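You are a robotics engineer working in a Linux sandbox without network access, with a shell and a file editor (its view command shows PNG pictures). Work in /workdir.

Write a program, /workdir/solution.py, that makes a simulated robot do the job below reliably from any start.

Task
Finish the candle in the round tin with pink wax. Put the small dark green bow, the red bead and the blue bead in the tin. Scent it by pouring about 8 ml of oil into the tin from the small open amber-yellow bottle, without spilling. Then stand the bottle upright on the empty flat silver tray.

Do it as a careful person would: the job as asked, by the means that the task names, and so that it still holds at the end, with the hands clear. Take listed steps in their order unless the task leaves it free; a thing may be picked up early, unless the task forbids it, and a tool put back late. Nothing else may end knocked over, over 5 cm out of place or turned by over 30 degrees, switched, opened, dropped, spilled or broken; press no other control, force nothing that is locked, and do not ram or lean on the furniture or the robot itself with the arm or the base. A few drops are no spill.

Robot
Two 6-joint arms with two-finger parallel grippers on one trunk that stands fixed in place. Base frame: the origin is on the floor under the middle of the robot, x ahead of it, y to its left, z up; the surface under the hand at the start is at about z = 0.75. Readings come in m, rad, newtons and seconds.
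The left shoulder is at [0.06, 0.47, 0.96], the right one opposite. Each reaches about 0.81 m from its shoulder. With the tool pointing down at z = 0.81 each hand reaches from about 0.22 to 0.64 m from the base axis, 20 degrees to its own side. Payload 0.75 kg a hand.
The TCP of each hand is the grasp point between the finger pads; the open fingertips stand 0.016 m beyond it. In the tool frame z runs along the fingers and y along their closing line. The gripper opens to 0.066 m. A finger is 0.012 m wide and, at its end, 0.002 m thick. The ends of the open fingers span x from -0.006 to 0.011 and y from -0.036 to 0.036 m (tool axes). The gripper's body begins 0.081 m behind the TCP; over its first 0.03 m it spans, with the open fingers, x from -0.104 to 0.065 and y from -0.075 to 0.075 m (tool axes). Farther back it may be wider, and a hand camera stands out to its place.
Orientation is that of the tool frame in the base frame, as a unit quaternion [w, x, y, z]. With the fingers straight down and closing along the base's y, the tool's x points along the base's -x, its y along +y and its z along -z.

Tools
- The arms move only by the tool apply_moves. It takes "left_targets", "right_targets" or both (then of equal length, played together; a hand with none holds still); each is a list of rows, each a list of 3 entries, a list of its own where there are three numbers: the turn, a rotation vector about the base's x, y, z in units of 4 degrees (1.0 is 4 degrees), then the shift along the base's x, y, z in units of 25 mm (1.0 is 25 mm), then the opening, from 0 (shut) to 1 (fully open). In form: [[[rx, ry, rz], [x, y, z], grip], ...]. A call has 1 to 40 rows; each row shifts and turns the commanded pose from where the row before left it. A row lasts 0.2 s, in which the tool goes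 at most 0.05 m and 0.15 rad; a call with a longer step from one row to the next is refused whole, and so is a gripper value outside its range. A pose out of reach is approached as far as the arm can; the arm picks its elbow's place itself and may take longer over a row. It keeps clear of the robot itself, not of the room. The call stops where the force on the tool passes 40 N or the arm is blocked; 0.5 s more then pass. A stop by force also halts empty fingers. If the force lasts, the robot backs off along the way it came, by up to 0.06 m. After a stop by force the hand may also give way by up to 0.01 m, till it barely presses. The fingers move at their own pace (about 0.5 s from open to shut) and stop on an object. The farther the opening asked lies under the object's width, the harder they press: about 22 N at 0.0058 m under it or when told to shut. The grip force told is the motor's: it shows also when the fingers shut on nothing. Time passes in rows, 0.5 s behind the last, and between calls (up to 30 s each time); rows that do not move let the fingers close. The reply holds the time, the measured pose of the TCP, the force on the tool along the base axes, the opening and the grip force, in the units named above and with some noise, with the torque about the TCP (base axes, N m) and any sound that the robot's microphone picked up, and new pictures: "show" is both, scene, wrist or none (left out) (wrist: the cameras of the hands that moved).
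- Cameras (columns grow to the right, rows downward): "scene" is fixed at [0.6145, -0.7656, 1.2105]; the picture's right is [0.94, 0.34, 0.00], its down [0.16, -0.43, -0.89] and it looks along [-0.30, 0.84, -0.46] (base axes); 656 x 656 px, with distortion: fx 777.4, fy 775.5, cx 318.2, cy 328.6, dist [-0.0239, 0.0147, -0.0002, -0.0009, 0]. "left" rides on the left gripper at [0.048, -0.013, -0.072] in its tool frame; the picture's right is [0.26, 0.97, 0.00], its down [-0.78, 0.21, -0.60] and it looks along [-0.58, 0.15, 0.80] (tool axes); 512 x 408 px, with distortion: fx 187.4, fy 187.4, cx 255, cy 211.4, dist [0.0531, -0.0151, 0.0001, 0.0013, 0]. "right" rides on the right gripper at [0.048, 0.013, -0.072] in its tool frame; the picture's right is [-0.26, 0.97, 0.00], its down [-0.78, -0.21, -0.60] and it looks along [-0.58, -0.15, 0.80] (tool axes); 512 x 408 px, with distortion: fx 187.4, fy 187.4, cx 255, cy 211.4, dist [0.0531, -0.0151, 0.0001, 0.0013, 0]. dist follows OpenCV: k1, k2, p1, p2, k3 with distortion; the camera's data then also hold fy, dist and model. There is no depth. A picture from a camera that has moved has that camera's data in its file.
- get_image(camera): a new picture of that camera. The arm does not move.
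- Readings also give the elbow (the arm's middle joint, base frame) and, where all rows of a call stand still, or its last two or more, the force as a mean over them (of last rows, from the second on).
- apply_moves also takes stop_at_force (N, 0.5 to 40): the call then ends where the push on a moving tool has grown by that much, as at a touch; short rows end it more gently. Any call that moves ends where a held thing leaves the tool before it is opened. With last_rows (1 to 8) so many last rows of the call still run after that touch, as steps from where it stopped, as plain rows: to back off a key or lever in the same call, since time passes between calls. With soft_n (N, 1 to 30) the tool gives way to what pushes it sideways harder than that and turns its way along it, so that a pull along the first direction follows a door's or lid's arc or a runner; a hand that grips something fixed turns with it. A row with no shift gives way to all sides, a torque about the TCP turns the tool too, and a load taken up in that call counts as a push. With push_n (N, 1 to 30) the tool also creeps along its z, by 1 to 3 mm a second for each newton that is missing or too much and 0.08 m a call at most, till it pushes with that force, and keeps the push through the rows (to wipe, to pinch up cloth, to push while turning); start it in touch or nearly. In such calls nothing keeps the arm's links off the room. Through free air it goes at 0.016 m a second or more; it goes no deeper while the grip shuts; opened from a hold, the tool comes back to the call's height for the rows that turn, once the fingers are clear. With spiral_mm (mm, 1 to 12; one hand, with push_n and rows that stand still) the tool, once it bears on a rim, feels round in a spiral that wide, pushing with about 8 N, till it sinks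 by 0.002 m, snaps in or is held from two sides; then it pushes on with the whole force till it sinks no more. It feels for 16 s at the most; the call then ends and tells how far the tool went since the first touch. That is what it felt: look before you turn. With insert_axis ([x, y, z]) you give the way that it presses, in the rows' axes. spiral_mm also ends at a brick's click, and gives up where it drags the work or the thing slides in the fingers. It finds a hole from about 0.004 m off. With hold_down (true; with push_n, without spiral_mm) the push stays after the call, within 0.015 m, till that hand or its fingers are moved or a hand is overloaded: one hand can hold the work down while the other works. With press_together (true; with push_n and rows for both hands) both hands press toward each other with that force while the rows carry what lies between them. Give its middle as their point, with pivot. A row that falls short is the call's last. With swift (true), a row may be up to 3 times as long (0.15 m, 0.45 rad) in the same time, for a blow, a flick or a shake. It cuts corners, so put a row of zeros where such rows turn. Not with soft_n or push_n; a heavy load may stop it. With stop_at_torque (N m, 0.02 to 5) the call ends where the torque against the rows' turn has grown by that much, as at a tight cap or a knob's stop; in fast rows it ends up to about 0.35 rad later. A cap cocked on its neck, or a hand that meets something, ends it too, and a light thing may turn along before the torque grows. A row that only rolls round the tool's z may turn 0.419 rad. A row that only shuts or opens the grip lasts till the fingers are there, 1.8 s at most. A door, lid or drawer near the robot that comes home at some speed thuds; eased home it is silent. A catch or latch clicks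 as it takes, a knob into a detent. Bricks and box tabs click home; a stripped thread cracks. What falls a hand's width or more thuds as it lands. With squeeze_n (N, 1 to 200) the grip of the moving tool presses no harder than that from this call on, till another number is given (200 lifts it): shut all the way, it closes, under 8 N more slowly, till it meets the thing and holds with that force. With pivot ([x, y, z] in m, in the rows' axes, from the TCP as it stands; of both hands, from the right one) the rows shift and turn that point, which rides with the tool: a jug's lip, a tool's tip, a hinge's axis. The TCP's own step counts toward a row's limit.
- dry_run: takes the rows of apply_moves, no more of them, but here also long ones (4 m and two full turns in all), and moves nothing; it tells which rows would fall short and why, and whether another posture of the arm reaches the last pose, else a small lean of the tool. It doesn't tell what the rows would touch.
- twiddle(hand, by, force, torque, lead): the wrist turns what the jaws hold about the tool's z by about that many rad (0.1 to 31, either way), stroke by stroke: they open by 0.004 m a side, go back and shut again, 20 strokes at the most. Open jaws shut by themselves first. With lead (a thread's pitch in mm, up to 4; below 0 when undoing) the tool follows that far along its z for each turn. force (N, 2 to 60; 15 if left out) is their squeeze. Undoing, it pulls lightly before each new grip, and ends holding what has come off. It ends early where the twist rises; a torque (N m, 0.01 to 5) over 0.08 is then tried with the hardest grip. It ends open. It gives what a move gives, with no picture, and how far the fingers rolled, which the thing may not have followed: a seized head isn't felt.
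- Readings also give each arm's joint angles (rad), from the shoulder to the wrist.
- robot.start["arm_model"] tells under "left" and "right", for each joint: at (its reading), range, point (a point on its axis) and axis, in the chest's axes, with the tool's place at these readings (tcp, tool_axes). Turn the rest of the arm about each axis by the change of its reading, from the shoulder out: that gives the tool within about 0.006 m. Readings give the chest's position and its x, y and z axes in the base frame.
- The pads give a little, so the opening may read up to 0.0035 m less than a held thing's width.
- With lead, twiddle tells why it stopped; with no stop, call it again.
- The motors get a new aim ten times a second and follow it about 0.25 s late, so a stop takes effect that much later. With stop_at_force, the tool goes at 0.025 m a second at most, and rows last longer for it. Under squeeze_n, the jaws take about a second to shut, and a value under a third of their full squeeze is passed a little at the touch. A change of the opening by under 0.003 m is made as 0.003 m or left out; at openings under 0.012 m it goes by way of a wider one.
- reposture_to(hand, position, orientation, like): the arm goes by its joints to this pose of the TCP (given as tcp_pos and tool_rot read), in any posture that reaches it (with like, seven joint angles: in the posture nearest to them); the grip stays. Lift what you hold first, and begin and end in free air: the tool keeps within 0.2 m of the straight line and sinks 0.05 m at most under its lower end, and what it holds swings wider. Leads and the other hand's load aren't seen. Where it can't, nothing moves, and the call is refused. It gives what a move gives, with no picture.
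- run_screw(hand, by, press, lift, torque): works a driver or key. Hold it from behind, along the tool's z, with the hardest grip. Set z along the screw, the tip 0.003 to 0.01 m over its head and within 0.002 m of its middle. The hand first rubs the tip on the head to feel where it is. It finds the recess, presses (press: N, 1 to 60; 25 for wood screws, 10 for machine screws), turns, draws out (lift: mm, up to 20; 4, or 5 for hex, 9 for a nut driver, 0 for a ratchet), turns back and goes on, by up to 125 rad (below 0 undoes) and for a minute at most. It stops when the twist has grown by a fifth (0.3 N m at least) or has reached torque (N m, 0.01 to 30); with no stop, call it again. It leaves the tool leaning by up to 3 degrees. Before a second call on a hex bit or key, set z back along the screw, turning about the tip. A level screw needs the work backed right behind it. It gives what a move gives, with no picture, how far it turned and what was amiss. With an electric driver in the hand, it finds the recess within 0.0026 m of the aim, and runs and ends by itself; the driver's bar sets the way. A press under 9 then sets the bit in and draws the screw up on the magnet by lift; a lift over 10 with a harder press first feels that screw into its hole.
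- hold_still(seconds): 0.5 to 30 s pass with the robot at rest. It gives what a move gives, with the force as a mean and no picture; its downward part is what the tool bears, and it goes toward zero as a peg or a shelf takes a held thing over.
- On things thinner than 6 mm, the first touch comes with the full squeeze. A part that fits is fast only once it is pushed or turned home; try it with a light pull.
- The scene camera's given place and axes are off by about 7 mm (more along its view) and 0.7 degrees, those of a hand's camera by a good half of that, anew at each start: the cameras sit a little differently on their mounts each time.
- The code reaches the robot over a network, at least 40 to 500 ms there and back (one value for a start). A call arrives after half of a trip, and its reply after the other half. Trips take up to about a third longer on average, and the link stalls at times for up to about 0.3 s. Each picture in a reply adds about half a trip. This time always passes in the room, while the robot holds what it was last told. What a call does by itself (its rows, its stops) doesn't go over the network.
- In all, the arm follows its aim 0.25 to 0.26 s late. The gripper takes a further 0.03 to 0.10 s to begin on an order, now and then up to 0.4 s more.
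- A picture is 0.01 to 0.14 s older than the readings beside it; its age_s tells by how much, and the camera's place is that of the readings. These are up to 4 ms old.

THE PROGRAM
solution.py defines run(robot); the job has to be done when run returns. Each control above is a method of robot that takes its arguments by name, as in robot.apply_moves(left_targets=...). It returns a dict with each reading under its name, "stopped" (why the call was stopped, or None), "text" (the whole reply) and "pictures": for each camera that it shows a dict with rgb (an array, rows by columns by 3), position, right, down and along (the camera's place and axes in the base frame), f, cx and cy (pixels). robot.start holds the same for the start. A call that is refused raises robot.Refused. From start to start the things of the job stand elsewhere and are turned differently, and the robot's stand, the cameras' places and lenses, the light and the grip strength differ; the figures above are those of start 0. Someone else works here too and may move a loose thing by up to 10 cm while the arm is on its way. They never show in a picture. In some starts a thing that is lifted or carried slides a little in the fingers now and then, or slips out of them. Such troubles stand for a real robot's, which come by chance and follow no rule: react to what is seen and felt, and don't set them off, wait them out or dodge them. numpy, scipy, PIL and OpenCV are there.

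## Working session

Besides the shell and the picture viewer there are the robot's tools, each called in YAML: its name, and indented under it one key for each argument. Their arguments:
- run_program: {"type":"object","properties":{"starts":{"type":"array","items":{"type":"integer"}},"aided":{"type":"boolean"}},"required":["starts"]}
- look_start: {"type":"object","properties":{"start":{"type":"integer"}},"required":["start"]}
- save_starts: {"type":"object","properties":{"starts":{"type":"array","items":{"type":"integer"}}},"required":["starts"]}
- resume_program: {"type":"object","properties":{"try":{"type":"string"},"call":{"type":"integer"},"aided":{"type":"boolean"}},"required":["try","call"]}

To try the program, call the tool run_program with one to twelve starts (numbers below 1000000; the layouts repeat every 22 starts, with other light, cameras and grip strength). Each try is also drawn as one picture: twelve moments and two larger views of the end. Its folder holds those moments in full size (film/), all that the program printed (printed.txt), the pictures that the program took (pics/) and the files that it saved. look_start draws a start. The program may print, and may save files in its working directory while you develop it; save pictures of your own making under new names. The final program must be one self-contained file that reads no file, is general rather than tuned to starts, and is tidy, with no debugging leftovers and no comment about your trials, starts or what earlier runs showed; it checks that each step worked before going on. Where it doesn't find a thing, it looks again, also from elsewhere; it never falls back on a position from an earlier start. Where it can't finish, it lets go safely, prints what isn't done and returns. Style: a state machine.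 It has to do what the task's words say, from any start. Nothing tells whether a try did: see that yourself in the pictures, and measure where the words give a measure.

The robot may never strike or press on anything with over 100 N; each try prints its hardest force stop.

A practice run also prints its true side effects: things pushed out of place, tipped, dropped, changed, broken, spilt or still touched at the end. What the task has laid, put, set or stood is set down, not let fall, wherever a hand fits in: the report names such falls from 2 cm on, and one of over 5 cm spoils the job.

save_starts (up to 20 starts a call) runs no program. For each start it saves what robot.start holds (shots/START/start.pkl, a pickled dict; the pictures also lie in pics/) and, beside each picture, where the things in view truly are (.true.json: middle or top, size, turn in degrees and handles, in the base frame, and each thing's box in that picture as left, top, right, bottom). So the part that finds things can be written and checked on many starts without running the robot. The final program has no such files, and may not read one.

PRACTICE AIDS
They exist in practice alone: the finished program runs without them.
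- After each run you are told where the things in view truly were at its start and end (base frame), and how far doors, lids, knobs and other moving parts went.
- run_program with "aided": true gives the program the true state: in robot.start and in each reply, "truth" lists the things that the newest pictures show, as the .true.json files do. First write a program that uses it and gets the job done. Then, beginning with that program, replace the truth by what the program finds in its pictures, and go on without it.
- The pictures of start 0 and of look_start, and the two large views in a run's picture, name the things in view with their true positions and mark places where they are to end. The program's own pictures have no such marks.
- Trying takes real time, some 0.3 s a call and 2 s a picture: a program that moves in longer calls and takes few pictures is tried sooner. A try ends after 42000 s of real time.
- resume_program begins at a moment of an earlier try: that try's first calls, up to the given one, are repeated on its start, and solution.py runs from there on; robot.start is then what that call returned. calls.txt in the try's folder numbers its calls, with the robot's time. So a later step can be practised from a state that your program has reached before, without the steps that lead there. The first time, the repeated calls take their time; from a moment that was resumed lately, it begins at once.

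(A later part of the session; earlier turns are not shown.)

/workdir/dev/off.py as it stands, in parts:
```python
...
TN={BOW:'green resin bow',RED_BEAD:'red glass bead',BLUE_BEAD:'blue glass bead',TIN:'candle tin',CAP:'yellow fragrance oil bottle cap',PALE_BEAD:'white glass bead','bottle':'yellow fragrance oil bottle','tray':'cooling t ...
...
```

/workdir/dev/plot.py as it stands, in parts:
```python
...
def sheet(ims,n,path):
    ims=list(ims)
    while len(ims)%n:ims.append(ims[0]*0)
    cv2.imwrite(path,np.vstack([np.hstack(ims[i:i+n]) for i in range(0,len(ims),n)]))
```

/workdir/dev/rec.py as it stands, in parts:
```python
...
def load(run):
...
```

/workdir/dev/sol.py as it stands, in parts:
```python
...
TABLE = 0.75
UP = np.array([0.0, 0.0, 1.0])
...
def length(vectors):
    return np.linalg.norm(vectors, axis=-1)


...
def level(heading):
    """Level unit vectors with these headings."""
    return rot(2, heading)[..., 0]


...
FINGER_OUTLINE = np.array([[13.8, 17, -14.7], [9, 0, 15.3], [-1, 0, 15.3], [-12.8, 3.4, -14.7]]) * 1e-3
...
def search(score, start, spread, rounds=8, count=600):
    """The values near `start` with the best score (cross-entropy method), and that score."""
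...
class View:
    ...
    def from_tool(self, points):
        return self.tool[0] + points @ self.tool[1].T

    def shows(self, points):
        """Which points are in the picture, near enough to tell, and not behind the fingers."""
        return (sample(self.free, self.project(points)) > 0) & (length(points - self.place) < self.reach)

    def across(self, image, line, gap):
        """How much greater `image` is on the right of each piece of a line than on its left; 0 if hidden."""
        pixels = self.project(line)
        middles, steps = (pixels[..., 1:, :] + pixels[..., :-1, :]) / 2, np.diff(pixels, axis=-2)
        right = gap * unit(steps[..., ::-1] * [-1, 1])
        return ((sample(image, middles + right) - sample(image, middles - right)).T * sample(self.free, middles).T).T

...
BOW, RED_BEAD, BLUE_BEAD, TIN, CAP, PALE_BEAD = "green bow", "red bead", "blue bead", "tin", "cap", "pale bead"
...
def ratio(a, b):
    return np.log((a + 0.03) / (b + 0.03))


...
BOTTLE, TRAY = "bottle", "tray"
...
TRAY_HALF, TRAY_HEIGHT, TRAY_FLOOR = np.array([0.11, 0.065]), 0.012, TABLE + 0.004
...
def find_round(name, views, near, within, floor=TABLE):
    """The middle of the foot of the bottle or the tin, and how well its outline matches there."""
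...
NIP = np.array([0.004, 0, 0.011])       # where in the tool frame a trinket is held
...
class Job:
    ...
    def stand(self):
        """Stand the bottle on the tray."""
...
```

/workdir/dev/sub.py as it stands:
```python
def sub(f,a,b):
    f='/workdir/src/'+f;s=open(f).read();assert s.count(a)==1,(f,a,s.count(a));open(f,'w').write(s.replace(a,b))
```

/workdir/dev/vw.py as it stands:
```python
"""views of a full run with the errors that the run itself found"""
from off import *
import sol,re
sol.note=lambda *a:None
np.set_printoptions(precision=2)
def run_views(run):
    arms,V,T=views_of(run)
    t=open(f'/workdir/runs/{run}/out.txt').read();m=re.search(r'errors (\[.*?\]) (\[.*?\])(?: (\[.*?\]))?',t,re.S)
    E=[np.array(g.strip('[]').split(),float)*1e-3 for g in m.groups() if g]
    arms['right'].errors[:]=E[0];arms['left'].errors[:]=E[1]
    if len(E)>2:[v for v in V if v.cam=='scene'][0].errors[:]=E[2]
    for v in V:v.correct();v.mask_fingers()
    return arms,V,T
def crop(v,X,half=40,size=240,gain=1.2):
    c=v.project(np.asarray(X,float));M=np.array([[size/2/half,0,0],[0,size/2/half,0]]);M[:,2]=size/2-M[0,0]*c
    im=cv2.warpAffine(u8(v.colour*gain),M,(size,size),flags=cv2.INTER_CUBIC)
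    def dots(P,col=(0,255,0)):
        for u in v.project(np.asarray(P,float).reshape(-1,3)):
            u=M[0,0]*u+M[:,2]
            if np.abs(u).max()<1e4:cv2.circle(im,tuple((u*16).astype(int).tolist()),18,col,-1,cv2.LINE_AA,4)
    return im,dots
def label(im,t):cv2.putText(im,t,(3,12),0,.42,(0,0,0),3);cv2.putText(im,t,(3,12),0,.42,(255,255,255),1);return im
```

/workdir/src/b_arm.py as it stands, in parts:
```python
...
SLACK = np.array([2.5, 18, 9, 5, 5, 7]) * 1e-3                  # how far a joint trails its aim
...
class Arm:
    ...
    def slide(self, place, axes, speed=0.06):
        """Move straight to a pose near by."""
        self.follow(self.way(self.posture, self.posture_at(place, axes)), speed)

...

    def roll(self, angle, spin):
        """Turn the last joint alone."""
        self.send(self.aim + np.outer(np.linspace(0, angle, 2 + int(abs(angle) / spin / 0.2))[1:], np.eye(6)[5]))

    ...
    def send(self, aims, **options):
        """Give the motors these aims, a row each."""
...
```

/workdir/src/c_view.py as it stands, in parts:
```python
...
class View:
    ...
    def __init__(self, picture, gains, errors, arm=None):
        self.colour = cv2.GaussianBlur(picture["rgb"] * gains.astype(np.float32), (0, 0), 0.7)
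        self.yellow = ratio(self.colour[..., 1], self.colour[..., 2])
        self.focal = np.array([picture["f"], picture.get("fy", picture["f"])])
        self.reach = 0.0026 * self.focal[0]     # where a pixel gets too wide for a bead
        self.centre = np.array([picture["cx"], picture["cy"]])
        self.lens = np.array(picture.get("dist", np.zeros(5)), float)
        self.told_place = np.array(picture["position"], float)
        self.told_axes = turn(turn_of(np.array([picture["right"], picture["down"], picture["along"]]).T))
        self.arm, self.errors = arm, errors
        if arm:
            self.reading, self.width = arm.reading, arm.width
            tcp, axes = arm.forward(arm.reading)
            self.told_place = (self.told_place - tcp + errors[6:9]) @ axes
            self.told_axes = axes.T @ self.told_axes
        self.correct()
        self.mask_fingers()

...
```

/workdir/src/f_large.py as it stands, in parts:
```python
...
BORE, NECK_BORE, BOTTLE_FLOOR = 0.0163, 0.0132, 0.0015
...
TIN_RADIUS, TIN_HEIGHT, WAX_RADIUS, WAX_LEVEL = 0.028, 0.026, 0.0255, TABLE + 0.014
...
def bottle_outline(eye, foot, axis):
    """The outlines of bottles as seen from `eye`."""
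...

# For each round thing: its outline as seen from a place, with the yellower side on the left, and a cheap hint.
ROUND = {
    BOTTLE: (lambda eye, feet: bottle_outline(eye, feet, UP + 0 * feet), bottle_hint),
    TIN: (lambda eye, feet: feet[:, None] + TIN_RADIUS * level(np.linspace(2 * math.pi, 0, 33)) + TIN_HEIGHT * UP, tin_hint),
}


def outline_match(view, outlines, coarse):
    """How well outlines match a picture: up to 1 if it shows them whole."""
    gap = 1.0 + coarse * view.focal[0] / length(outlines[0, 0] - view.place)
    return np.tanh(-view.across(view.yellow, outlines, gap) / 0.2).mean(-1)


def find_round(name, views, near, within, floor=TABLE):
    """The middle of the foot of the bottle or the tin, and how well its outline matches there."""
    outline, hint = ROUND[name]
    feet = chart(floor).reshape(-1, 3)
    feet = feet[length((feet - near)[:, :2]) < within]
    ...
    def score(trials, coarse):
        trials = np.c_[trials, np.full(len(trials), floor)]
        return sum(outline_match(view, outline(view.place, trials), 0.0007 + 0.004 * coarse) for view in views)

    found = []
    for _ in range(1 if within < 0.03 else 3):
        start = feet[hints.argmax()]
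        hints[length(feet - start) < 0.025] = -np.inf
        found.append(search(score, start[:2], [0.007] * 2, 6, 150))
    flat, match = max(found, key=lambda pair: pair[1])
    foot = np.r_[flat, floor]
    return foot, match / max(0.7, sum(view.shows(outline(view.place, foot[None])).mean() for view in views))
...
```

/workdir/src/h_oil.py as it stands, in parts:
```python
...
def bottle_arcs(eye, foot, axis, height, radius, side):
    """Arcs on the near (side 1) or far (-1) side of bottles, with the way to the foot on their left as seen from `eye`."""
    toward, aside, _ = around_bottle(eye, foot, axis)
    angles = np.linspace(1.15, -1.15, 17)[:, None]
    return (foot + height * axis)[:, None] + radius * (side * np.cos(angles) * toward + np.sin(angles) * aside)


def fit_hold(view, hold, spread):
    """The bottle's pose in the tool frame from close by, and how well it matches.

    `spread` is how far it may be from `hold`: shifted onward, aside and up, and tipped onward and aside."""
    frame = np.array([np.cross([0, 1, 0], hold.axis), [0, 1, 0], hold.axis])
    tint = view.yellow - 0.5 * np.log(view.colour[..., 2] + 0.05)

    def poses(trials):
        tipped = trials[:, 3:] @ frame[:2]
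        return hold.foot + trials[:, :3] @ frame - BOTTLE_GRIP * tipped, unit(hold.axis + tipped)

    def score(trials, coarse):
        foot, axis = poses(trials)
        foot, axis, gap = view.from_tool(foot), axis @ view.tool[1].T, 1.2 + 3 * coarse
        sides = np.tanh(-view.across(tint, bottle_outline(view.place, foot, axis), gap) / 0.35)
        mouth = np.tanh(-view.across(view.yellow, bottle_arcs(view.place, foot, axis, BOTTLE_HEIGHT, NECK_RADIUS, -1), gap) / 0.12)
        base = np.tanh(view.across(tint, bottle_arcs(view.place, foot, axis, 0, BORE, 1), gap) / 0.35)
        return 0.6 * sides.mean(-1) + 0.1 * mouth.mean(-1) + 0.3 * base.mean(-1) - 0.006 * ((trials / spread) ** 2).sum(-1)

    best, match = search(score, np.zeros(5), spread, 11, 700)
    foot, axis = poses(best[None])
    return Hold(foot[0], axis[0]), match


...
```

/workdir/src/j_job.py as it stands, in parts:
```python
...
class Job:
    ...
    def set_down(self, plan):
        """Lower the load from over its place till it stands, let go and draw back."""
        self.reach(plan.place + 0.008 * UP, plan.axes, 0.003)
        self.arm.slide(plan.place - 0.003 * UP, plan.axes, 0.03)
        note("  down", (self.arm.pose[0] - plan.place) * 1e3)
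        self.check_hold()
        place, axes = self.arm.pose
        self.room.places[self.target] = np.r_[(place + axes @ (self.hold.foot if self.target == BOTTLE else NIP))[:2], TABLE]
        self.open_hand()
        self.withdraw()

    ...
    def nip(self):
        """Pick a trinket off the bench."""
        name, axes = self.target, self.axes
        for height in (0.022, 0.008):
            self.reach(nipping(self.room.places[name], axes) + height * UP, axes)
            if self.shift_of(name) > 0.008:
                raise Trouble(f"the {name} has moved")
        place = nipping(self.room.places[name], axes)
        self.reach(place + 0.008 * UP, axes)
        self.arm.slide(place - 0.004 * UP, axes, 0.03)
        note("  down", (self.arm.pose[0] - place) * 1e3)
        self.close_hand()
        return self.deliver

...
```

View /workdir/viz/a.png

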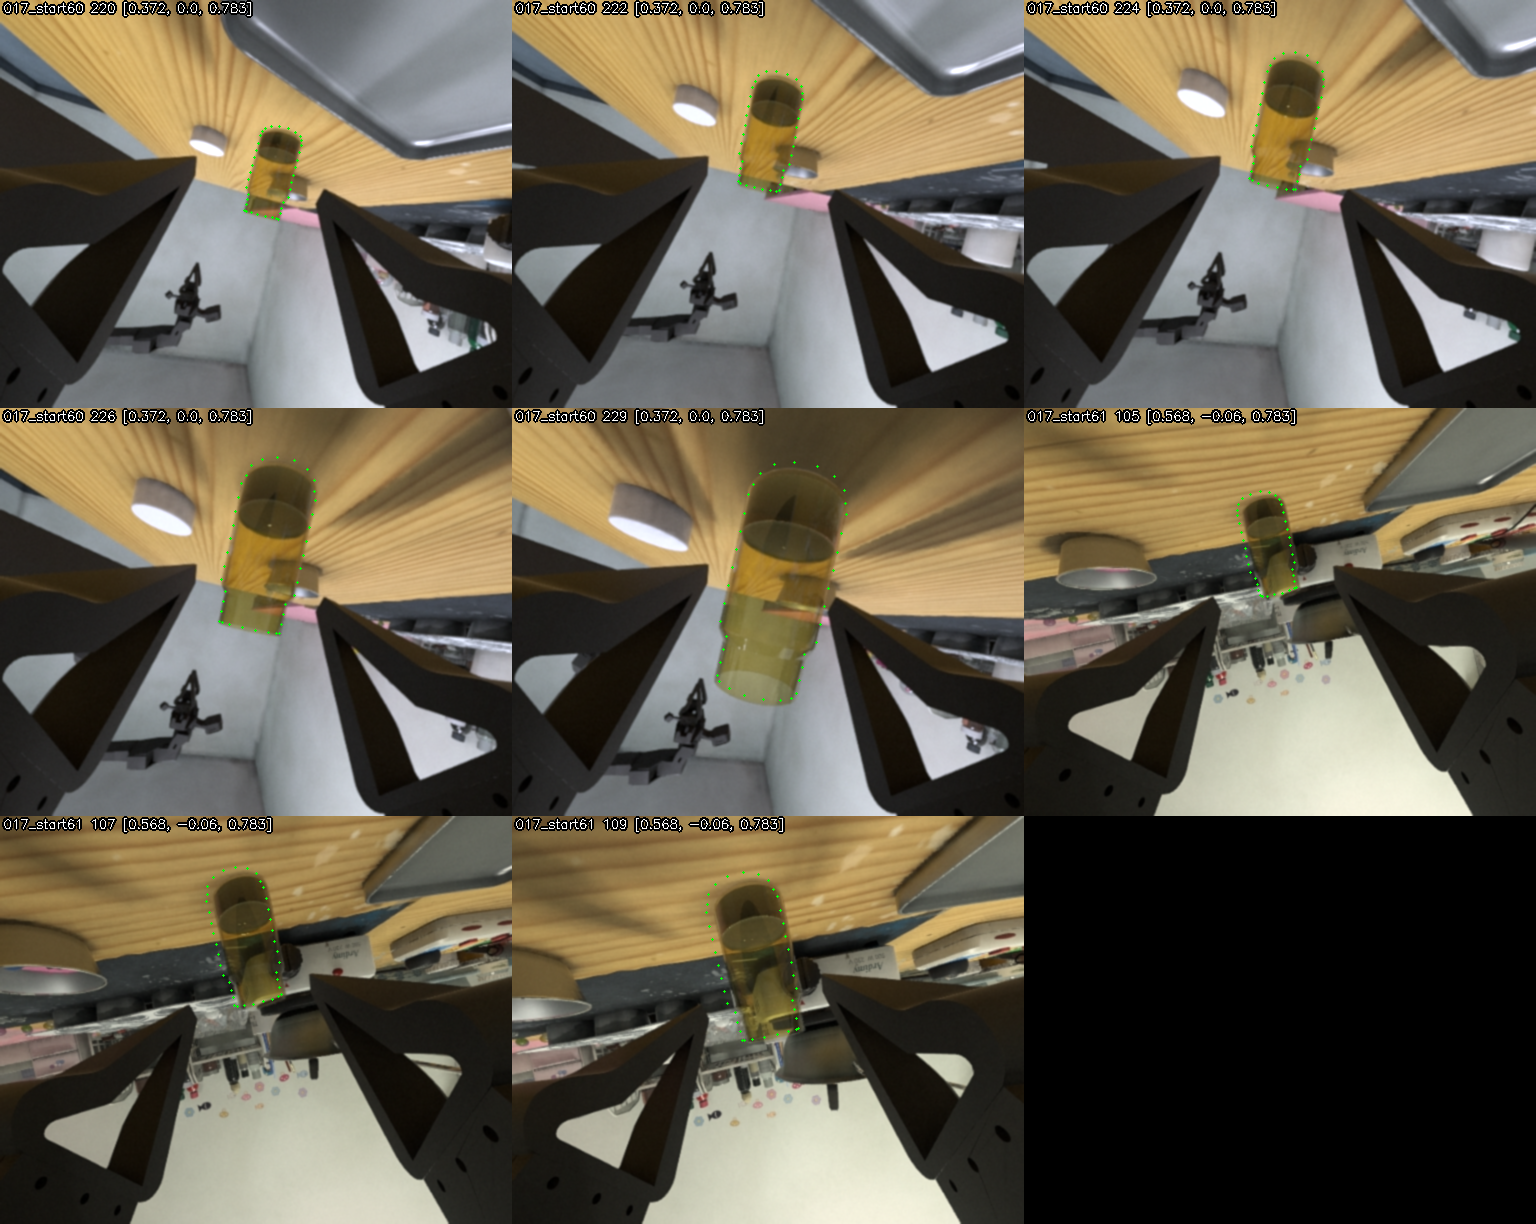

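```bash
cd /workdir/dev; cat > g2.py <<'E'
from vw import *
import sol
C='/workdir/dev/cache/stand.pkl'
if not os.path.exists(C):
    S=[]
    for run in [os.path.basename(d) for n in('012','013','015','017') for d in sorted(glob.glob(f'/workdir/runs/{n}*'))]:
        arms,V,T=run_views(run);k=0
        for v in V:
            t={t['name']:t for t in v.truth or []}.get(TN['bottle'])
            if t and t['centre'][2]<.79 and (v.arm and v.tag[:8] in('approach','inspect:') and v.tag.endswith('bottle') or not v.arm and v.i>20 and (k:=k+1)==1):
                v.foot=np.array(t['centre'])-[0,0,.0335];v.run=run;v.isarm=bool(v.arm);v.arm=None;S.append(v)
    pickle.dump(S,open(C,'wb'))
S=pickle.load(open(C,'rb'))
for k,sc in[(0,.2),(.25,.28),(.5,.35),(1,.5)][int(sys.argv[1])::2]:
    E=[]
    for v in S:
        tint=v.yellow-k*np.log(v.colour[...,2]+.05)
        def om(view,outlines,coarse):
            gap=1.0+coarse*view.focal[0]/length(outlines[0,0]-view.place)
            return np.tanh(-view.across(tint,outlines,gap)/sc).mean(-1)
        sol.outline_match=om
        if not v.shows(v.foot+[0,0,.03]):continue
        p,m=find_round(BOTTLE,[v],v.foot,.125,TRAY_FLOOR if v.foot[2]>.752 else TABLE);E.append((length((p-v.foot)[:2])*1e3,m,v.isarm,v.tag[0]=='a',int(v.run[-2:]),v.i))
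    E=np.array(E)
    for nm,q in(('approach',E[E[:,3]*E[:,2]>0]),('inspect',E[(E[:,3]==0)&(E[:,2]>0)]),('scene',E[E[:,2]==0])):
        print(k,nm,len(q),'err',np.percentile(q[:,0],[50,90,100]),'match',np.percentile(q[:,1],[0,10,50]),['%d/%d:%.0f(%.2f)'%(*r[4:],*r[:2]) for r in q if r[0]>10],flush=True)
E
python3 g2.py 0; python3 g2.py 1
```

```text
0 approach 48 err [ 8.8  32.58 41.06] match [0.44 0.47 0.7 ] ['45/121:11(0.74)', '50/111:12(0.72)', '52/109:11(0.71)', '56/122:17(0.72)', '57/110:12(0.65)', '55/113:11(0.71)', '60/222:32(0.59)', '60/224:29(0.54)', '61/105:37(0.48)', '61/107:31(0.48)', '61/155:28(0.51)', '61/157:34(0.47)', '61/204:29(0.55)', '61/206:33(0.47)', '61/260:28(0.52)', '61/262:32(0.47)', '61/264:41(0.45)', '61/266:29(0.44)', '61/268:34(0.46)']
0 inspect 33 err [  7.75  15.93 133.26] match [0.35 0.6  0.79] ['49/163:11(0.77)', '54/265:12(0.84)', '56/201:17(0.83)', '57/193:11(0.84)', '59/163:117(0.39)', '55/205:133(0.35)', '61/396:40(0.60)', '62/195:11(0.84)']
0 scene 24 err [ 5.03  8.48 65.31] match [0.38 0.66 0.77] ['56/36:65(0.38)']
0.5 approach 48 err [ 7.75 12.09 28.52] match [0.49 0.6  0.8 ] ['45/121:11(0.86)', '50/111:12(0.85)', '52/109:11(0.82)', '55/183:11(0.63)', '56/122:16(0.76)', '57/110:12(0.78)', '55/113:11(0.82)', '60/224:29(0.49)', '61/155:11(0.70)', '61/204:25(0.62)', '61/260:11(0.73)', '61/318:12(0.74)', '62/110:10(0.84)']
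0.5 inspect 33 err [  7.27  11.91 133.  ] match [0.27 0.63 0.84] ['49/163:12(0.80)', '54/265:12(0.87)', '56/201:17(0.82)', '57/193:11(0.90)', '55/205:133(0.27)', '61/396:39(0.57)', '62/195:11(0.88)']
0.5 scene 24 err [ 5.01  7.86 63.41] match [0.49 0.78 0.88] ['56/36:63(0.49)']
0.25 approach 48 err [ 7.98 11.97 28.16] match [0.53 0.61 0.77] ['45/121:12(0.82)', '50/111:12(0.81)', '52/109:11(0.79)', '55/117:11(0.79)', '55/183:11(0.62)', '56/122:17(0.76)', '57/110:12(0.74)', '55/113:12(0.78)', '60/224:28(0.53)', '61/155:10(0.66)', '61/204:25(0.59)', '61/260:13(0.66)', '61/318:11(0.70)']
0.25 inspect 33 err [  7.6   15.8  132.87] match [0.27 0.6  0.85] ['49/163:12(0.78)', '54/265:12(0.85)', '56/201:17(0.82)', '57/193:11(0.88)', '59/163:127(0.34)', '55/205:133(0.27)', '61/396:40(0.58)', '62/195:11(0.87)']
0.25 scene 24 err [ 4.94  7.89 12.57] match [0.41 0.75 0.84] ['56/36:13(0.41)']
1 approach 48 err [ 8.39 14.19 28.23] match [0.47 0.6  0.81] ['45/121:12(0.87)', '46/116:11(0.83)', '50/111:12(0.86)', '52/109:11(0.84)', '54/172:10(0.77)', '55/117:12(0.83)', '55/183:14(0.62)', '56/122:16(0.73)', '57/110:13(0.80)', '55/113:11(0.84)', '60/224:28(0.47)', '61/155:12(0.73)', '61/157:14(0.61)', '61/204:24(0.65)', '61/206:16(0.60)', '61/260:12(0.75)', '61/268:14(0.60)', '61/318:13(0.76)', '62/110:10(0.87)']
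1 inspect 33 err [  7.33  11.71 132.78] match [0.3  0.66 0.85] ['49/163:11(0.81)', '54/265:12(0.88)', '56/201:17(0.82)', '57/193:10(0.91)', '55/205:133(0.30)', '61/396:38(0.56)', '62/195:10(0.89)']
1 scene 24 err [ 5.25  9.1  18.01] match [0.55 0.79 0.89] ['52/36:13(0.83)', '56/36:18(0.55)']
```

```bash
cd /workdir/dev; grep -B12 -A3 -m1 TROUBLE ../runs/017_start65/out.txt | cut -c1-170;  cat tr.py; python3 tr.py 017_start65 right 38 52 | cut -c1-200; python3 tr.py 017_start60 right 86 97 | cut -c1-200
```

```text
  worth right [0.94 0.46]
  worth left [ -inf -0.53]
== approach green bow right call 37 cpu 13
  travel 34 [-2.77 -3.71 -2.8 ] [ 0.78  0.38  1.91  0.    0.87 -1.06] top 1.004
  see green bow right [ 338.54 -194.64] moved [ 0.21 -0.06] 1.86
== nip green bow right call 39 cpu 13
  reach [1.08 0.15 0.89]
  see green bow right [ 338.83 -194.44] moved [0.29 0.21] 1.95
  reach [-0.33 -0.97  0.7 ]
  see green bow right [ 338.59 -194.71] moved [-0.24 -0.27] 1.9
  reach [-0.1 -0.7  0.7]
  down [ 0.32 -1.41  1.8 ]
TROUBLE the right arm stopped: stopped in row 1 (right hand): the force on the tool passed its limit at 40 N (the readings are from after the stop); the commanded pose is
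== recover green bow right call 46 cpu 13
== survey green bow right call 49 cpu 13
  travel 34 [-2.87  6.13  4.4 ] [ 0.12 -0.37  2.14 -0.01  1.37  0.12] top 1.0
from vw import *
run=sys.argv[1];arms,V,T=run_views(run);L=load(run);a=arms[sys.argv[2]];np.set_printoptions(precision=1)
for i in range(int(sys.argv[3]),int(sys.argv[4])):
    e=L[i];r=e['r']
    if 'left_joint angles' not in r:continue
    a.read(r);p,R=a.pose;t={t['name']:t for t in r.get('truth') or []}.get(TN['bottle'],{});n=len(e['kw'].get(a.side+'_targets',[]))
    print(i,e['tag'][:5],n,'t%.1f'%r['t'],p*1e3,np.degrees(a.posture),np.array(t.get('centre',[0]))*1e3,t.get('tilt'),(np.array(t['centre'])-p)@R*1e3 if t else '',r[a.side+'_gripper_width'])
38 appro 19 t84.9 [ 334.5 -194.4  822.5] [ 44.7  21.5 109.3   0.1  50.  -60.6] [552. -21. 783.] 0 [-110.2 -256.    35.7] 0.0381
40 nip:g 3 t86.2 [ 335.6 -192.5  785.3] [ 44.9  26.6 109.8   0.   44.2 -60.1] [552. -21. 783.] 0 [-110.  -253.3   -0.9] 0.0381
41 nip:g 1 t86.9 [ 338.6 -190.6  788.2] [ 44.7  26.6 109.    0.   44.9 -60.2] [552. -21. 783.] 0 [-109.  -249.9    2.6] 0.0381
43 nip:g 2 t88.0 [ 337.5 -191.6  774. ] [ 44.7  28.1 110.1   0.1  41.7 -60.3] [552. -21. 783.] 0 [-109.3 -251.4   -8.7] 0.0381
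45 nip:g 3 t89.5 [ 337.9 -192.3  767.1] [ 44.6  29.1 110.1   0.1  40.9 -60.1] [552. -21. 783.] 0 [-111.6 -250.4  -16.4] 0.0363
46 nip:g 4 t90.3 [ 337.9 -192.3  767.1] [ 44.6  29.1 110.1   0.1  40.9 -60.3] [552. -21. 783.] 0 [-110.6 -250.9  -16.4] 0.0311
47 recov 3 t92.5 [ 337.3 -192.8  767.1] [ 44.6  29.1 110.1   0.1  41.1 -60.3] [552. -21. 783.] 0 [-110.9 -251.5  -17.5] 0.0118
48 recov 4 t94.0 [ 338.2 -192.   767.1] [ 44.6  29.1 110.1   0.1  40.8 -60.3] [552. -21. 783.] 0 [-110.4 -250.6  -15.8] 0.0377
49 recov 6 t95.8 [ 340.3 -191.5  825.1] [ 44.5  21.8 108.1  -0.1  50.3 -60.2] [552. -21. 783.] 0 [-111.1 -248.2   41.1] 0.0377
50 surve 19 t100.3 [ 297.1 -443.9 1004.4] [  6.6 -21.5 122.6  -0.8  78.7   7.1] [552. -21. 783.] 0 [-251.2  427.3  217.1] 0.0377
51 surve 0 t104.5 [ 298.  -444.3 1006.5] [  6.5 -21.5 122.2  -0.8  79.    7.2] [552. -21. 783.] 0 [-248.6  428.4  219.7] 0.0377
86 appro 10 t144.1 [580.6 -83.2 833.4] [38.  49.7 60.3 -5.2 40.2 11.1] [372.   0. 783.] 0 [146.  176.3 -24.1] 0.0383
88 nip:b 4 t145.7 [578.9 -85.7 788. ] [38.1 53.4 62.5 -7.1 34.4 13. ] [372.   0. 783.] 0 [120.6 177.5 -64. ] 0.0383
89 nip:b 1 t146.5 [579.9 -85.  788.3] [38.2 53.7 61.7 -7.7 35.1 13.5] [372.   0. 783.] 0 [121.9 177.1 -65.2] 0.0383
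91 nip:b 2 t147.7 [580.9 -83.1 777. ] [38.2 55.3 60.8 -7.4 34.3 13. ] [372.   0. 783.] 0 [116.8 176.9 -75.1] 0.0383
92 nip:b 1 t148.5 [580.4 -84.5 773.8] [38.1 55.4 61.4 -7.2 33.6 12.8] [372.   0. 783.] 0 [114.3 177.9 -77. ] 0.0383
93 nip:b 1 t149.3 [582.6 -84.4 776.4] [38.  55.5 60.6 -7.1 34.3 12.8] [372.   0. 783.] 0 [118.1 178.3 -75.9] 0.0383
95 nip:b 3 t150.7 [584.7 -83.4 771.6] [38.  56.2 60.4 -7.6 33.1 13.8] [372.   0. 783.] 0 [118.2 177.4 -82.9] 0.0383
96 nip:b 4 t153.9 [586.9 -84.9 770.6] [37.8 56.4 60.3 -8.  32.8 13.8] [372.   0. 783.] 0 [117.9 179.8 -85.5] 0.0
```

```bash
cd /workdir/dev; cat > g3.py <<'E'
from vw import *
# forces at every nip: after lowering and after closing
for run in [os.path.basename(d) for n in sys.argv[1:] for d in sorted(glob.glob(f'/workdir/runs/{n}*'))]:
    L=load(run);o=[]
    for i,e in enumerate(L):
        if e['tag'].startswith('nip') and 'squeeze_n' in e['kw']:
            s='right' if 'right_targets' in e['kw'] else 'left';f=lambda k:np.array(L[k]['r'][s+'_ft_force'])
            j=i-2
            while s+'_ft_force' not in L[j]['r']:j-=1
            o.append('%d: %.0f>%.0f>%.0f |%.0f| w%.1f'%(i,f(j)[2],f(i-1)[2],f(i)[2],length(f(i)),e['r'][s+'_gripper_width']*1e3))
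    print(run[-2:],'   '.join(o))
E
python3 g3.py 013 015 017; python3 - <<'E'
from vw import *
ims=[]
for run,ids in(('017_start60',(87,90,94,138,141,142,143,144,145,146,147,148)),('017_start65',(42,44))):
    arms,V,T=run_views(run)
    for v in V:
        if v.arm and v.i in ids:
            im,dots=crop(v,v.from_tool(NIP),half=70,size=380);dots(v.from_tool(NIP))
            e=FINGER_OUTLINE+[0,v.width/2,0];dots(v.from_tool(np.r_[e,e*[1,-1,1]]),(0,0,255))
            ims.append(label(im,f'{run} {v.i}'))
sheet(ims,4,'/workdir/viz/a.png')
E
```

```text
46 50: 6>22>18 |24| w11.7   74: -8>21>18 |22| w12.3   101: -6>13>12 |16| w12.6
47 45: 4>10>10 |15| w11.9   69: 4>22>21 |21| w12.8   91: -5>17>12 |12| w12.1
48 45: 6>14>14 |20| w11.9   69: -8>19>18 |19| w12.4   95: -8>16>15 |15| w12.4
49 53: 2>26>28 |29| w15.9   79: 6>20>18 |19| w12.3   102: 5>12>10 |20| w12.3
50 50: 4>16>17 |17| w16.2   72: 6>22>27 |30| w12.3   94: 4>9>8 |10| w12.0
51 47: 5>17>14 |14| w11.9   69: 2>17>14 |15| w12.5   95: 4>9>7 |23| w12.3
52 46: 6>20>18 |20| w12.0   67: 0>21>17 |19| w13.1   95: -5>17>11 |22| w10.8
53 92: 5>18>18 |18| w11.8   155: 4>12>11 |11| w11.8   178: 3>19>22 |23| w12.6   202: -5>11>8 |21| w12.4
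54 54: 3>10>1 |4| w0.0   104: 4>16>15 |17| w11.8   130: -6>17>16 |18| w12.4   155: 0>18>17 |18| w12.7
55 48: 2>16>15 |18| w12.0   76: -9>12>12 |13| w12.5   101: -6>16>12 |12| w12.5
56 51: 3>14>12 |12| w11.7   78: -9>18>13 |18| w12.3   108: 5>16>12 |17| w12.3
57 48: 4>21>20 |27| w11.8   72: 5>19>19 |23| w12.2   96: 4>18>13 |13| w12.2
58 46: 6>16>13 |15| w11.9   70: 5>18>17 |20| w12.9   93: 4>12>11 |11| w12.6
59 52: 4>14>10 |12| w16.2   74: 5>13>12 |16| w12.2   99: 5>12>12 |13| w12.5
54 47: 4>18>15 |18| w0.0   101: 2>11>8 |12| w11.7   125: 5>17>15 |19| w12.4   154: -6>12>11 |17| w12.7
55 51: -5>14>14 |18| w11.8   76: 4>15>11 |12| w12.5   99: 6>17>14 |15| w12.7
60 49: -1>21>20 |20| w11.6   73: -7>18>19 |23| w12.5   96: 4>12>10 |23| w0.0   150: 4>12>9 |17| w0.0   204: -4>12>12 |12| w12.5
61 48: 5>22>23 |26| w12.2   70: 5>24>22 |22| w12.2   92: 4>10>9 |21| w12.6
62 46: 6>23>21 |21| w11.9   70: 7>24>24 |28| w12.7   96: 3>21>22 |23| w13.0
63 48: 5>12>14 |17| w11.8   69: -7>17>16 |17| w12.5   94: 4>12>11 |16| w12.2
64 48: 5>13>15 |18| w16.9   70: 6>20>23 |23| w12.6   98: 4>9>8 |23| w12.2
65 46: 5>20>-1 |4| w31.1   99: 5>23>21 |26| w11.8   127: 4>18>15 |16| w12.2   153: 4>9>10 |18| w12.6
```

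View /workdir/viz/a.png

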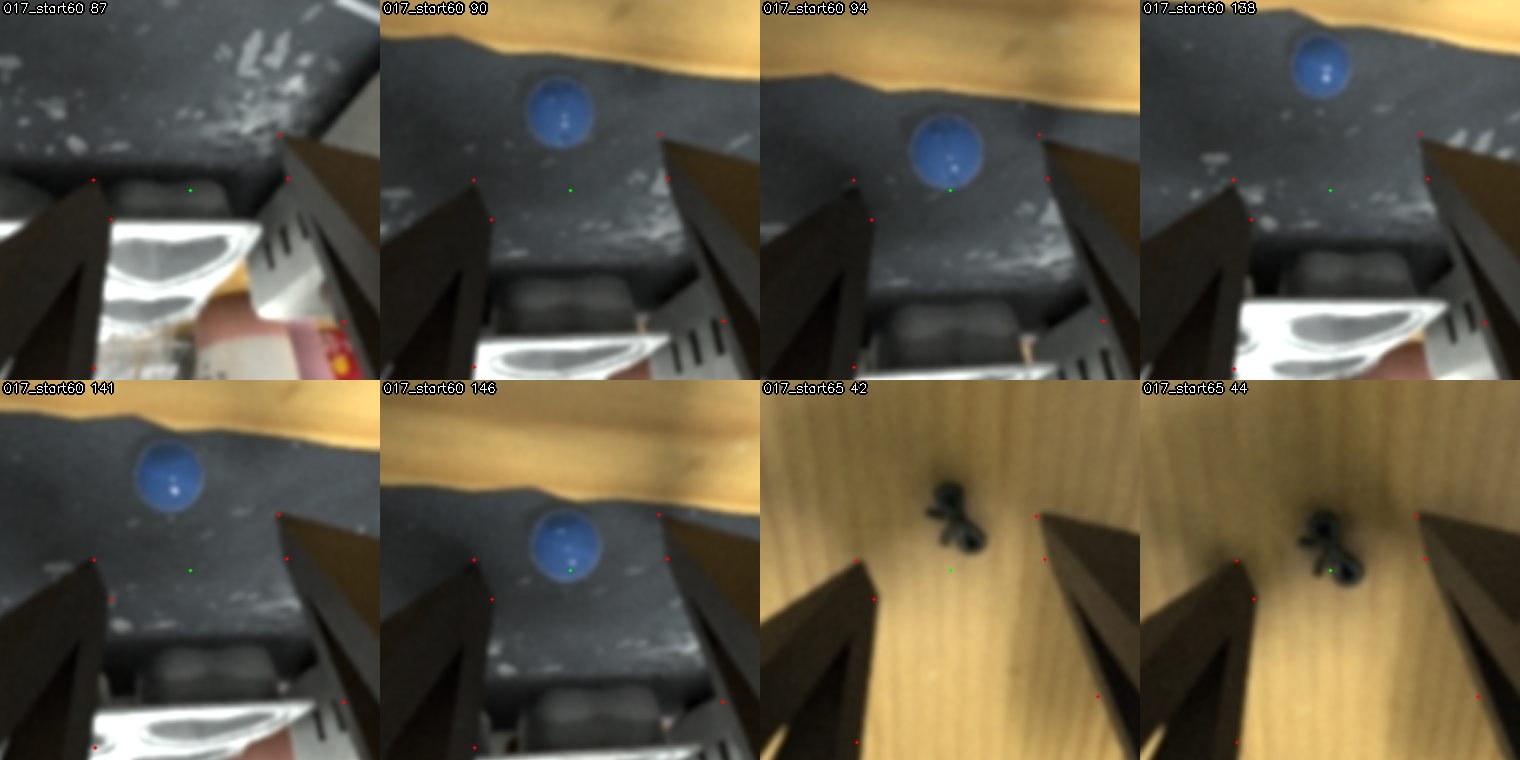

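```bash
cd /workdir; python3 - <<'E'
import glob,re,numpy as np
D={}
for d in sorted(glob.glob('runs/01[2357]*')):
    cur=None;o=[]
    for l in open(d+'/out.txt'):
        if l.startswith('=='):cur=l.split()[1:4]
        if l.startswith('  see') and cur[0]=='nip':p=re.search(r'\[(.*?)\]',l).group(1).split()
        if l.startswith('  down') and cur[0]=='nip':
            v=np.array(re.search(r'\[(.*?)\]',l).group(1).split(),float);D.setdefault(cur[2],[]).append(v);o.append('%s x%.0f %s'%(cur[2],float(p[0]),v.round(1)))
    print(d[-2:],*o)
for k,v in D.items():v=np.array(v);print(k,v.mean(0),v.std(0),v.min(0),v.max(0))
E
```

```text
44 bow x486 [ 1.5 -0.3  1.9] bead x295 [2.8 3.6 1.3] bead x527 [1.3 0.2 2.4]
45 bow x310 [1.2 0.8 1.6] bead x271 [0.9 0.6 2. ] bead x536 [1.2 0.6 2.6]
46 bow x416 [1.5 0.4 1.8] bead x338 [1.8 0.8 2. ] bead x417 [2.  0.3 1.7]
47 bow x569 [2.8 1.4 2.4] bead x286 [0.4 1.1 2.3] bead x608 [0.8 0.6 2. ]
48 bow x443 [-0.1  0.9  2.3] bead x301 [-0.8 -1.1  0.6] bead x452 [ 1.  -0.7  0.5]
49 bow x364 [ 0.1 -0.8  0.9] bead x359 [-0.  -0.4  1.4] bead x498 [0.2 0.5 1.1]
50 bow x414 [ 0.3 -1.3  0.9] bead x256 [1.  0.2 0.9] bead x528 [2.  0.1 2.1]
51 bow x319 [0.3 0.6 1. ] bead x408 [1.1 1.  1. ] bead x443 [1.1 0.8 2.1]
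52 bow x420 [0.8 1.3 1.2] bead x304 [0.9 1.5 0.8] bead x647 [1.5 1.1 3.7]
53 bow x291 [0.6 0.9 2.5] bow x492 [1.2 1.4 2.2] bead x417 [ 1.4 -0.9  1.5] bead x545 [1.7 1.9 0.7]
54 bow x502 [2.3 1.2 3.1] bow x472 [0.5 0.4 3.5] bead x261 [-0.8 -0.5  1.8] bead x553 [-0.4  0.5  4.6]
55 bow x343 [2.1 0.5 1.8] bead x273 [1.3 1.4 1.7] bead x388 [ 1.1 -0.3  1.1]
56 bow x519 [-0.5 -0.5  2.4] bead x281 [0.8 1.  1.2] bead x419 [ 0.9 -0.1  1.9]
57 bow x473 [ 0.4 -1.2  4.9] bead x493 [-0.2  1.7  4.2] bead x450 [2.4 1.2 4.2]
58 bow x470 [-0.4 -1.   0.5] bead x284 [-0.6  0.9  1. ] bead x569 [0.8 0.7 1.2]
59 bow x619 [1.  0.7 2.2] bead x369 [0.8 1.  1. ] bead x609 [0.7 0.5 2.4]
54 bow x502 [-0.1  0.6  2.8] bow x488 [1.7 1.5 3. ] bead x261 [-2.5 -2.   0.9] bead x554 [0.5 1.2 4.3]
55 bow x343 [0.5 0.8 1. ] bead x273 [1.7 0.2 1.4] bead x388 [ 0.7 -0.1  1.2]
60 bow x365 [-1.2  1.   2.7] bead x439 [0.7 0.5 2.4] bead x584 [2.7 0.9 3.9] bead x582 [2.5 1.6 3.2] bead x481 [-0.   1.1  3. ]
61 bow x387 [1.  0.2 2.1] bead x320 [ 0.9 -0.7  1.7] bead x578 [ 2.1 -1.   2.3]
62 bow x383 [-0.1 -0.   1.4] bead x259 [0.  0.5 2.2] bead x410 [-0.2  0.   1.4]
63 bow x456 [1.8 1.  1.6] bead x386 [-0.7 -1.2  1.3] bead x616 [ 0.7 -0.5  1.8]
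64 bow x535 [0.5 0.1 0.4] bead x342 [ 0.6 -0.   0. ] bead x602 [0.8 1.1 1.6]
65 bow x339 [ 0.3 -1.4  1.8] bow x338 [-0.8 -0.4  1.6] bead x417 [0.1 0.5 2.2] bead x572 [0.8 0.6 2.6]
bow [0.68357143 0.305      1.98571429] [0.93979562 0.85928334 0.95216081] [-1.21 -1.41  0.44] [2.83 1.51 4.89]
bead [0.8122 0.4512 1.9364] [0.99282484 0.92807465 1.05016144] [-2.51 -1.97  0.03] [2.81 3.59 4.58]
```

```bash
cd /workdir/dev; python3 - <<'E'
from sub import sub
sub('c_view.py','''        self.yellow = ratio(self.colour[..., 1], self.colour[..., 2])
''','''        self.yellow = ratio(self.colour[..., 1], self.colour[..., 2])
        self.amber = (self.yellow - 0.5 * np.log(self.colour[..., 2] + 0.05)) / 1.75      # yellow and dark
''')
sub('h_oil.py','''    tint = view.yellow - 0.5 * np.log(view.colour[..., 2] + 0.05)
''','')
sub('h_oil.py','''-view.across(tint, bottle_outline(view.place, foot, axis), gap) / 0.35''','''-view.across(view.amber, bottle_outline(view.place, foot, axis), gap) / 0.2''')
sub('h_oil.py','''view.across(tint, bottle_arcs(view.place, foot, axis, 0, BORE, 1), gap) / 0.35''','''view.across(view.amber, bottle_arcs(view.place, foot, axis, 0, BORE, 1), gap) / 0.2''')
sub('f_large.py','''# For each round thing: its outline as seen from a place, with the yellower side on the left, and a cheap hint.
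ROUND = {
    BOTTLE: (lambda eye, feet: bottle_outline(eye, feet, UP + 0 * feet), bottle_hint),
    TIN: (lambda eye, feet: feet[:, None] + TIN_RADIUS * level(np.linspace(2 * math.pi, 0, 33)) + TIN_HEIGHT * UP, tin_hint),
}


def outline_match(view, outlines, coarse):
    """How well outlines match a picture: up to 1 if it shows them whole."""
    gap = 1.0 + coarse * view.focal[0] / length(outlines[0, 0] - view.place)
    return np.tanh(-view.across(view.yellow, outlines, gap) / 0.2).mean(-1)


def find_round(name, views, near, within, floor=TABLE):
    """The middle of the foot of the bottle or the tin, and how well its outline matches there."""
    outline, hint = ROUND[name]
''','''def tin_outline(_, feet):
    return feet[:, None] + TIN_RADIUS * level(np.linspace(2 * math.pi, 0, 33)) + TIN_HEIGHT * UP


# For each round thing: its outline as seen from a place, the shade that is greater on the left of that, and a cheap hint.
ROUND = {
    BOTTLE: (lambda eye, feet: bottle_outline(eye, feet, UP + 0 * feet), lambda view: view.amber, bottle_hint),
    TIN: (tin_outline, lambda view: view.yellow, tin_hint),
}


def find_round(name, views, near, within, floor=TABLE):
    """The middle of the foot of the bottle or the tin, and how well its outline matches there (1 at best)."""
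    outline, shade, hint = ROUND[name]
''')
sub('f_large.py','''        return sum(outline_match(view, outline(view.place, trials), 0.0007 + 0.004 * coarse) for view in views)

    found = []
    for _ in range(1 if within < 0.03 else 3):
        start = feet[hints.argmax()]
        hints[length(feet - start) < 0.025] = -np.inf
        found.append(search(score, start[:2], [0.007] * 2, 6, 150))
    flat, match = max(found, key=lambda pair: pair[1])
''','''        gaps = [1 + (0.0007 + 0.004 * coarse) * view.focal[0] / length(trials[0] - view.place) for view in views]
        return sum(np.tanh(-view.across(shade(view), outline(view.place, trials), gap) / 0.2).mean(-1) for view, gap in zip(views, gaps))

    starts = [near]
    for _ in range(2 + 6 // len(views)):
        starts.append(feet[hints.argmax()])
        hints[length(feet - starts[-1]) < 0.02] = -np.inf
    flat, match = max((search(score, start[:2], [0.007] * 2, 7, 150) for start in starts), key=lambda pair: pair[1])
''')
sub('b_arm.py','''    def roll(self''','''    def touch(self, place, axes):
        """Lower the tool to a pose where it meets something, and take the push off again."""
        sag = self.aim - self.play - self.posture
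        self.slide(place - 0.002 * UP, axes, 0.025)
        self.send([self.posture + sag - self.play / 2])
        self.play = np.clip(self.aim - sag - self.posture, -SLACK, SLACK)

    def roll(self''')
sub('j_job.py','''self.arm.slide(place - 0.004 * UP, axes, 0.03)''','''self.arm.touch(place, axes)''')
sub('j_job.py','''self.arm.slide(plan.place - 0.003 * UP, plan.axes, 0.03)''','''self.arm.touch(plan.place, plan.axes)''')
E
sh mk.sh; cat > g4.py <<'E'
from vw import *
S=pickle.load(open('/workdir/dev/cache/stand.pkl','rb'));E=[];rnd=np.random.default_rng(0);t0=time.time()
for v in S:
    v.amber=(v.yellow-.5*np.log(v.colour[...,2]+.05))/1.75
    if not v.shows(v.foot+[0,0,.03]):continue
    p,m=find_round(BOTTLE,[v],v.foot+int(sys.argv[1])*.08*level(rnd.uniform(0,7)),.125,TRAY_FLOOR if v.foot[2]>.752 else TABLE);E.append((length((p-v.foot)[:2])*1e3,m,v.isarm,v.tag[0]=='a',int(v.run[-2:]),v.i))
E=np.array(E);print((time.time()-t0)/len(E))
for nm,q in(('approach',E[E[:,3]*E[:,2]>0]),('inspect',E[(E[:,3]==0)&(E[:,2]>0)]),('scene',E[E[:,2]==0])):
    print(nm,len(q),'err',np.percentile(q[:,0],[50,90,100]),'match',np.percentile(q[:,1],[0,10,50]),['%d/%d:%.0f(%.2f)'%(*r[4:],*r[:2]) for r in q if r[0]>10],flush=True)
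E
python3 g4.py 0; python3 g4.py 1
```

```text
0.09473030453636533
approach 48 err [ 7.65 11.91 16.26] match [0.5  0.61 0.8 ] ['45/121:12(0.86)', '50/111:12(0.84)', '52/109:11(0.82)', '55/117:12(0.80)', '55/183:12(0.62)', '56/122:16(0.76)', '57/110:12(0.78)', '55/113:12(0.81)', '61/155:12(0.70)', '61/204:12(0.73)', '61/260:11(0.73)', '61/318:12(0.74)', '62/110:10(0.84)']
inspect 33 err [ 6.96  9.79 16.61] match [0.5  0.75 0.87] ['54/265:11(0.87)', '56/201:17(0.83)', '62/195:11(0.88)']
scene 24 err [  5.13   7.8  125.23] match [0.51 0.78 0.87] ['56/36:125(0.51)']
0.09385785375322614
approach 48 err [ 7.65 11.91 16.36] match [0.56 0.61 0.8 ] ['45/121:12(0.86)', '50/111:12(0.84)', '52/109:11(0.82)', '55/117:12(0.80)', '55/183:12(0.62)', '56/122:16(0.76)', '57/110:12(0.78)', '55/113:12(0.81)', '61/155:12(0.70)', '61/204:12(0.73)', '61/260:11(0.73)', '61/318:12(0.74)', '62/110:10(0.84)']
inspect 33 err [ 6.96  9.79 16.61] match [0.5  0.75 0.87] ['54/265:11(0.87)', '56/201:17(0.83)', '62/195:11(0.88)']
scene 24 err [  5.15   7.8  125.26] match [0.51 0.78 0.87] ['56/36:125(0.51)']
```

```bash
cd /workdir/dev; python3 - <<'E'
from vw import *
S=pickle.load(open('/workdir/dev/cache/stand.pkl','rb'));ims=[]
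for v in S:
    v.amber=(v.yellow-.5*np.log(v.colour[...,2]+.05))/1.75
    if not v.isarm and v.run[-2:] in('56','52','61','47'):
        p,m=find_round(BOTTLE,[v],v.foot,.125);p2,m2=find_round(BOTTLE,[v],v.foot,.015)
        im,dots=crop(v,v.foot+[0,0,.03],half=130,size=520);dots(bottle_outline(v.place,p[None],UP[None]));dots(bottle_outline(v.place,v.foot[None],UP[None]),(0,0,255))
        ims.append(label(im,'%s %.2f %.2f'%(v.run,m,m2)))
sheet(ims,2,'/workdir/viz/a.png')
E
```

```text
(no output)
```

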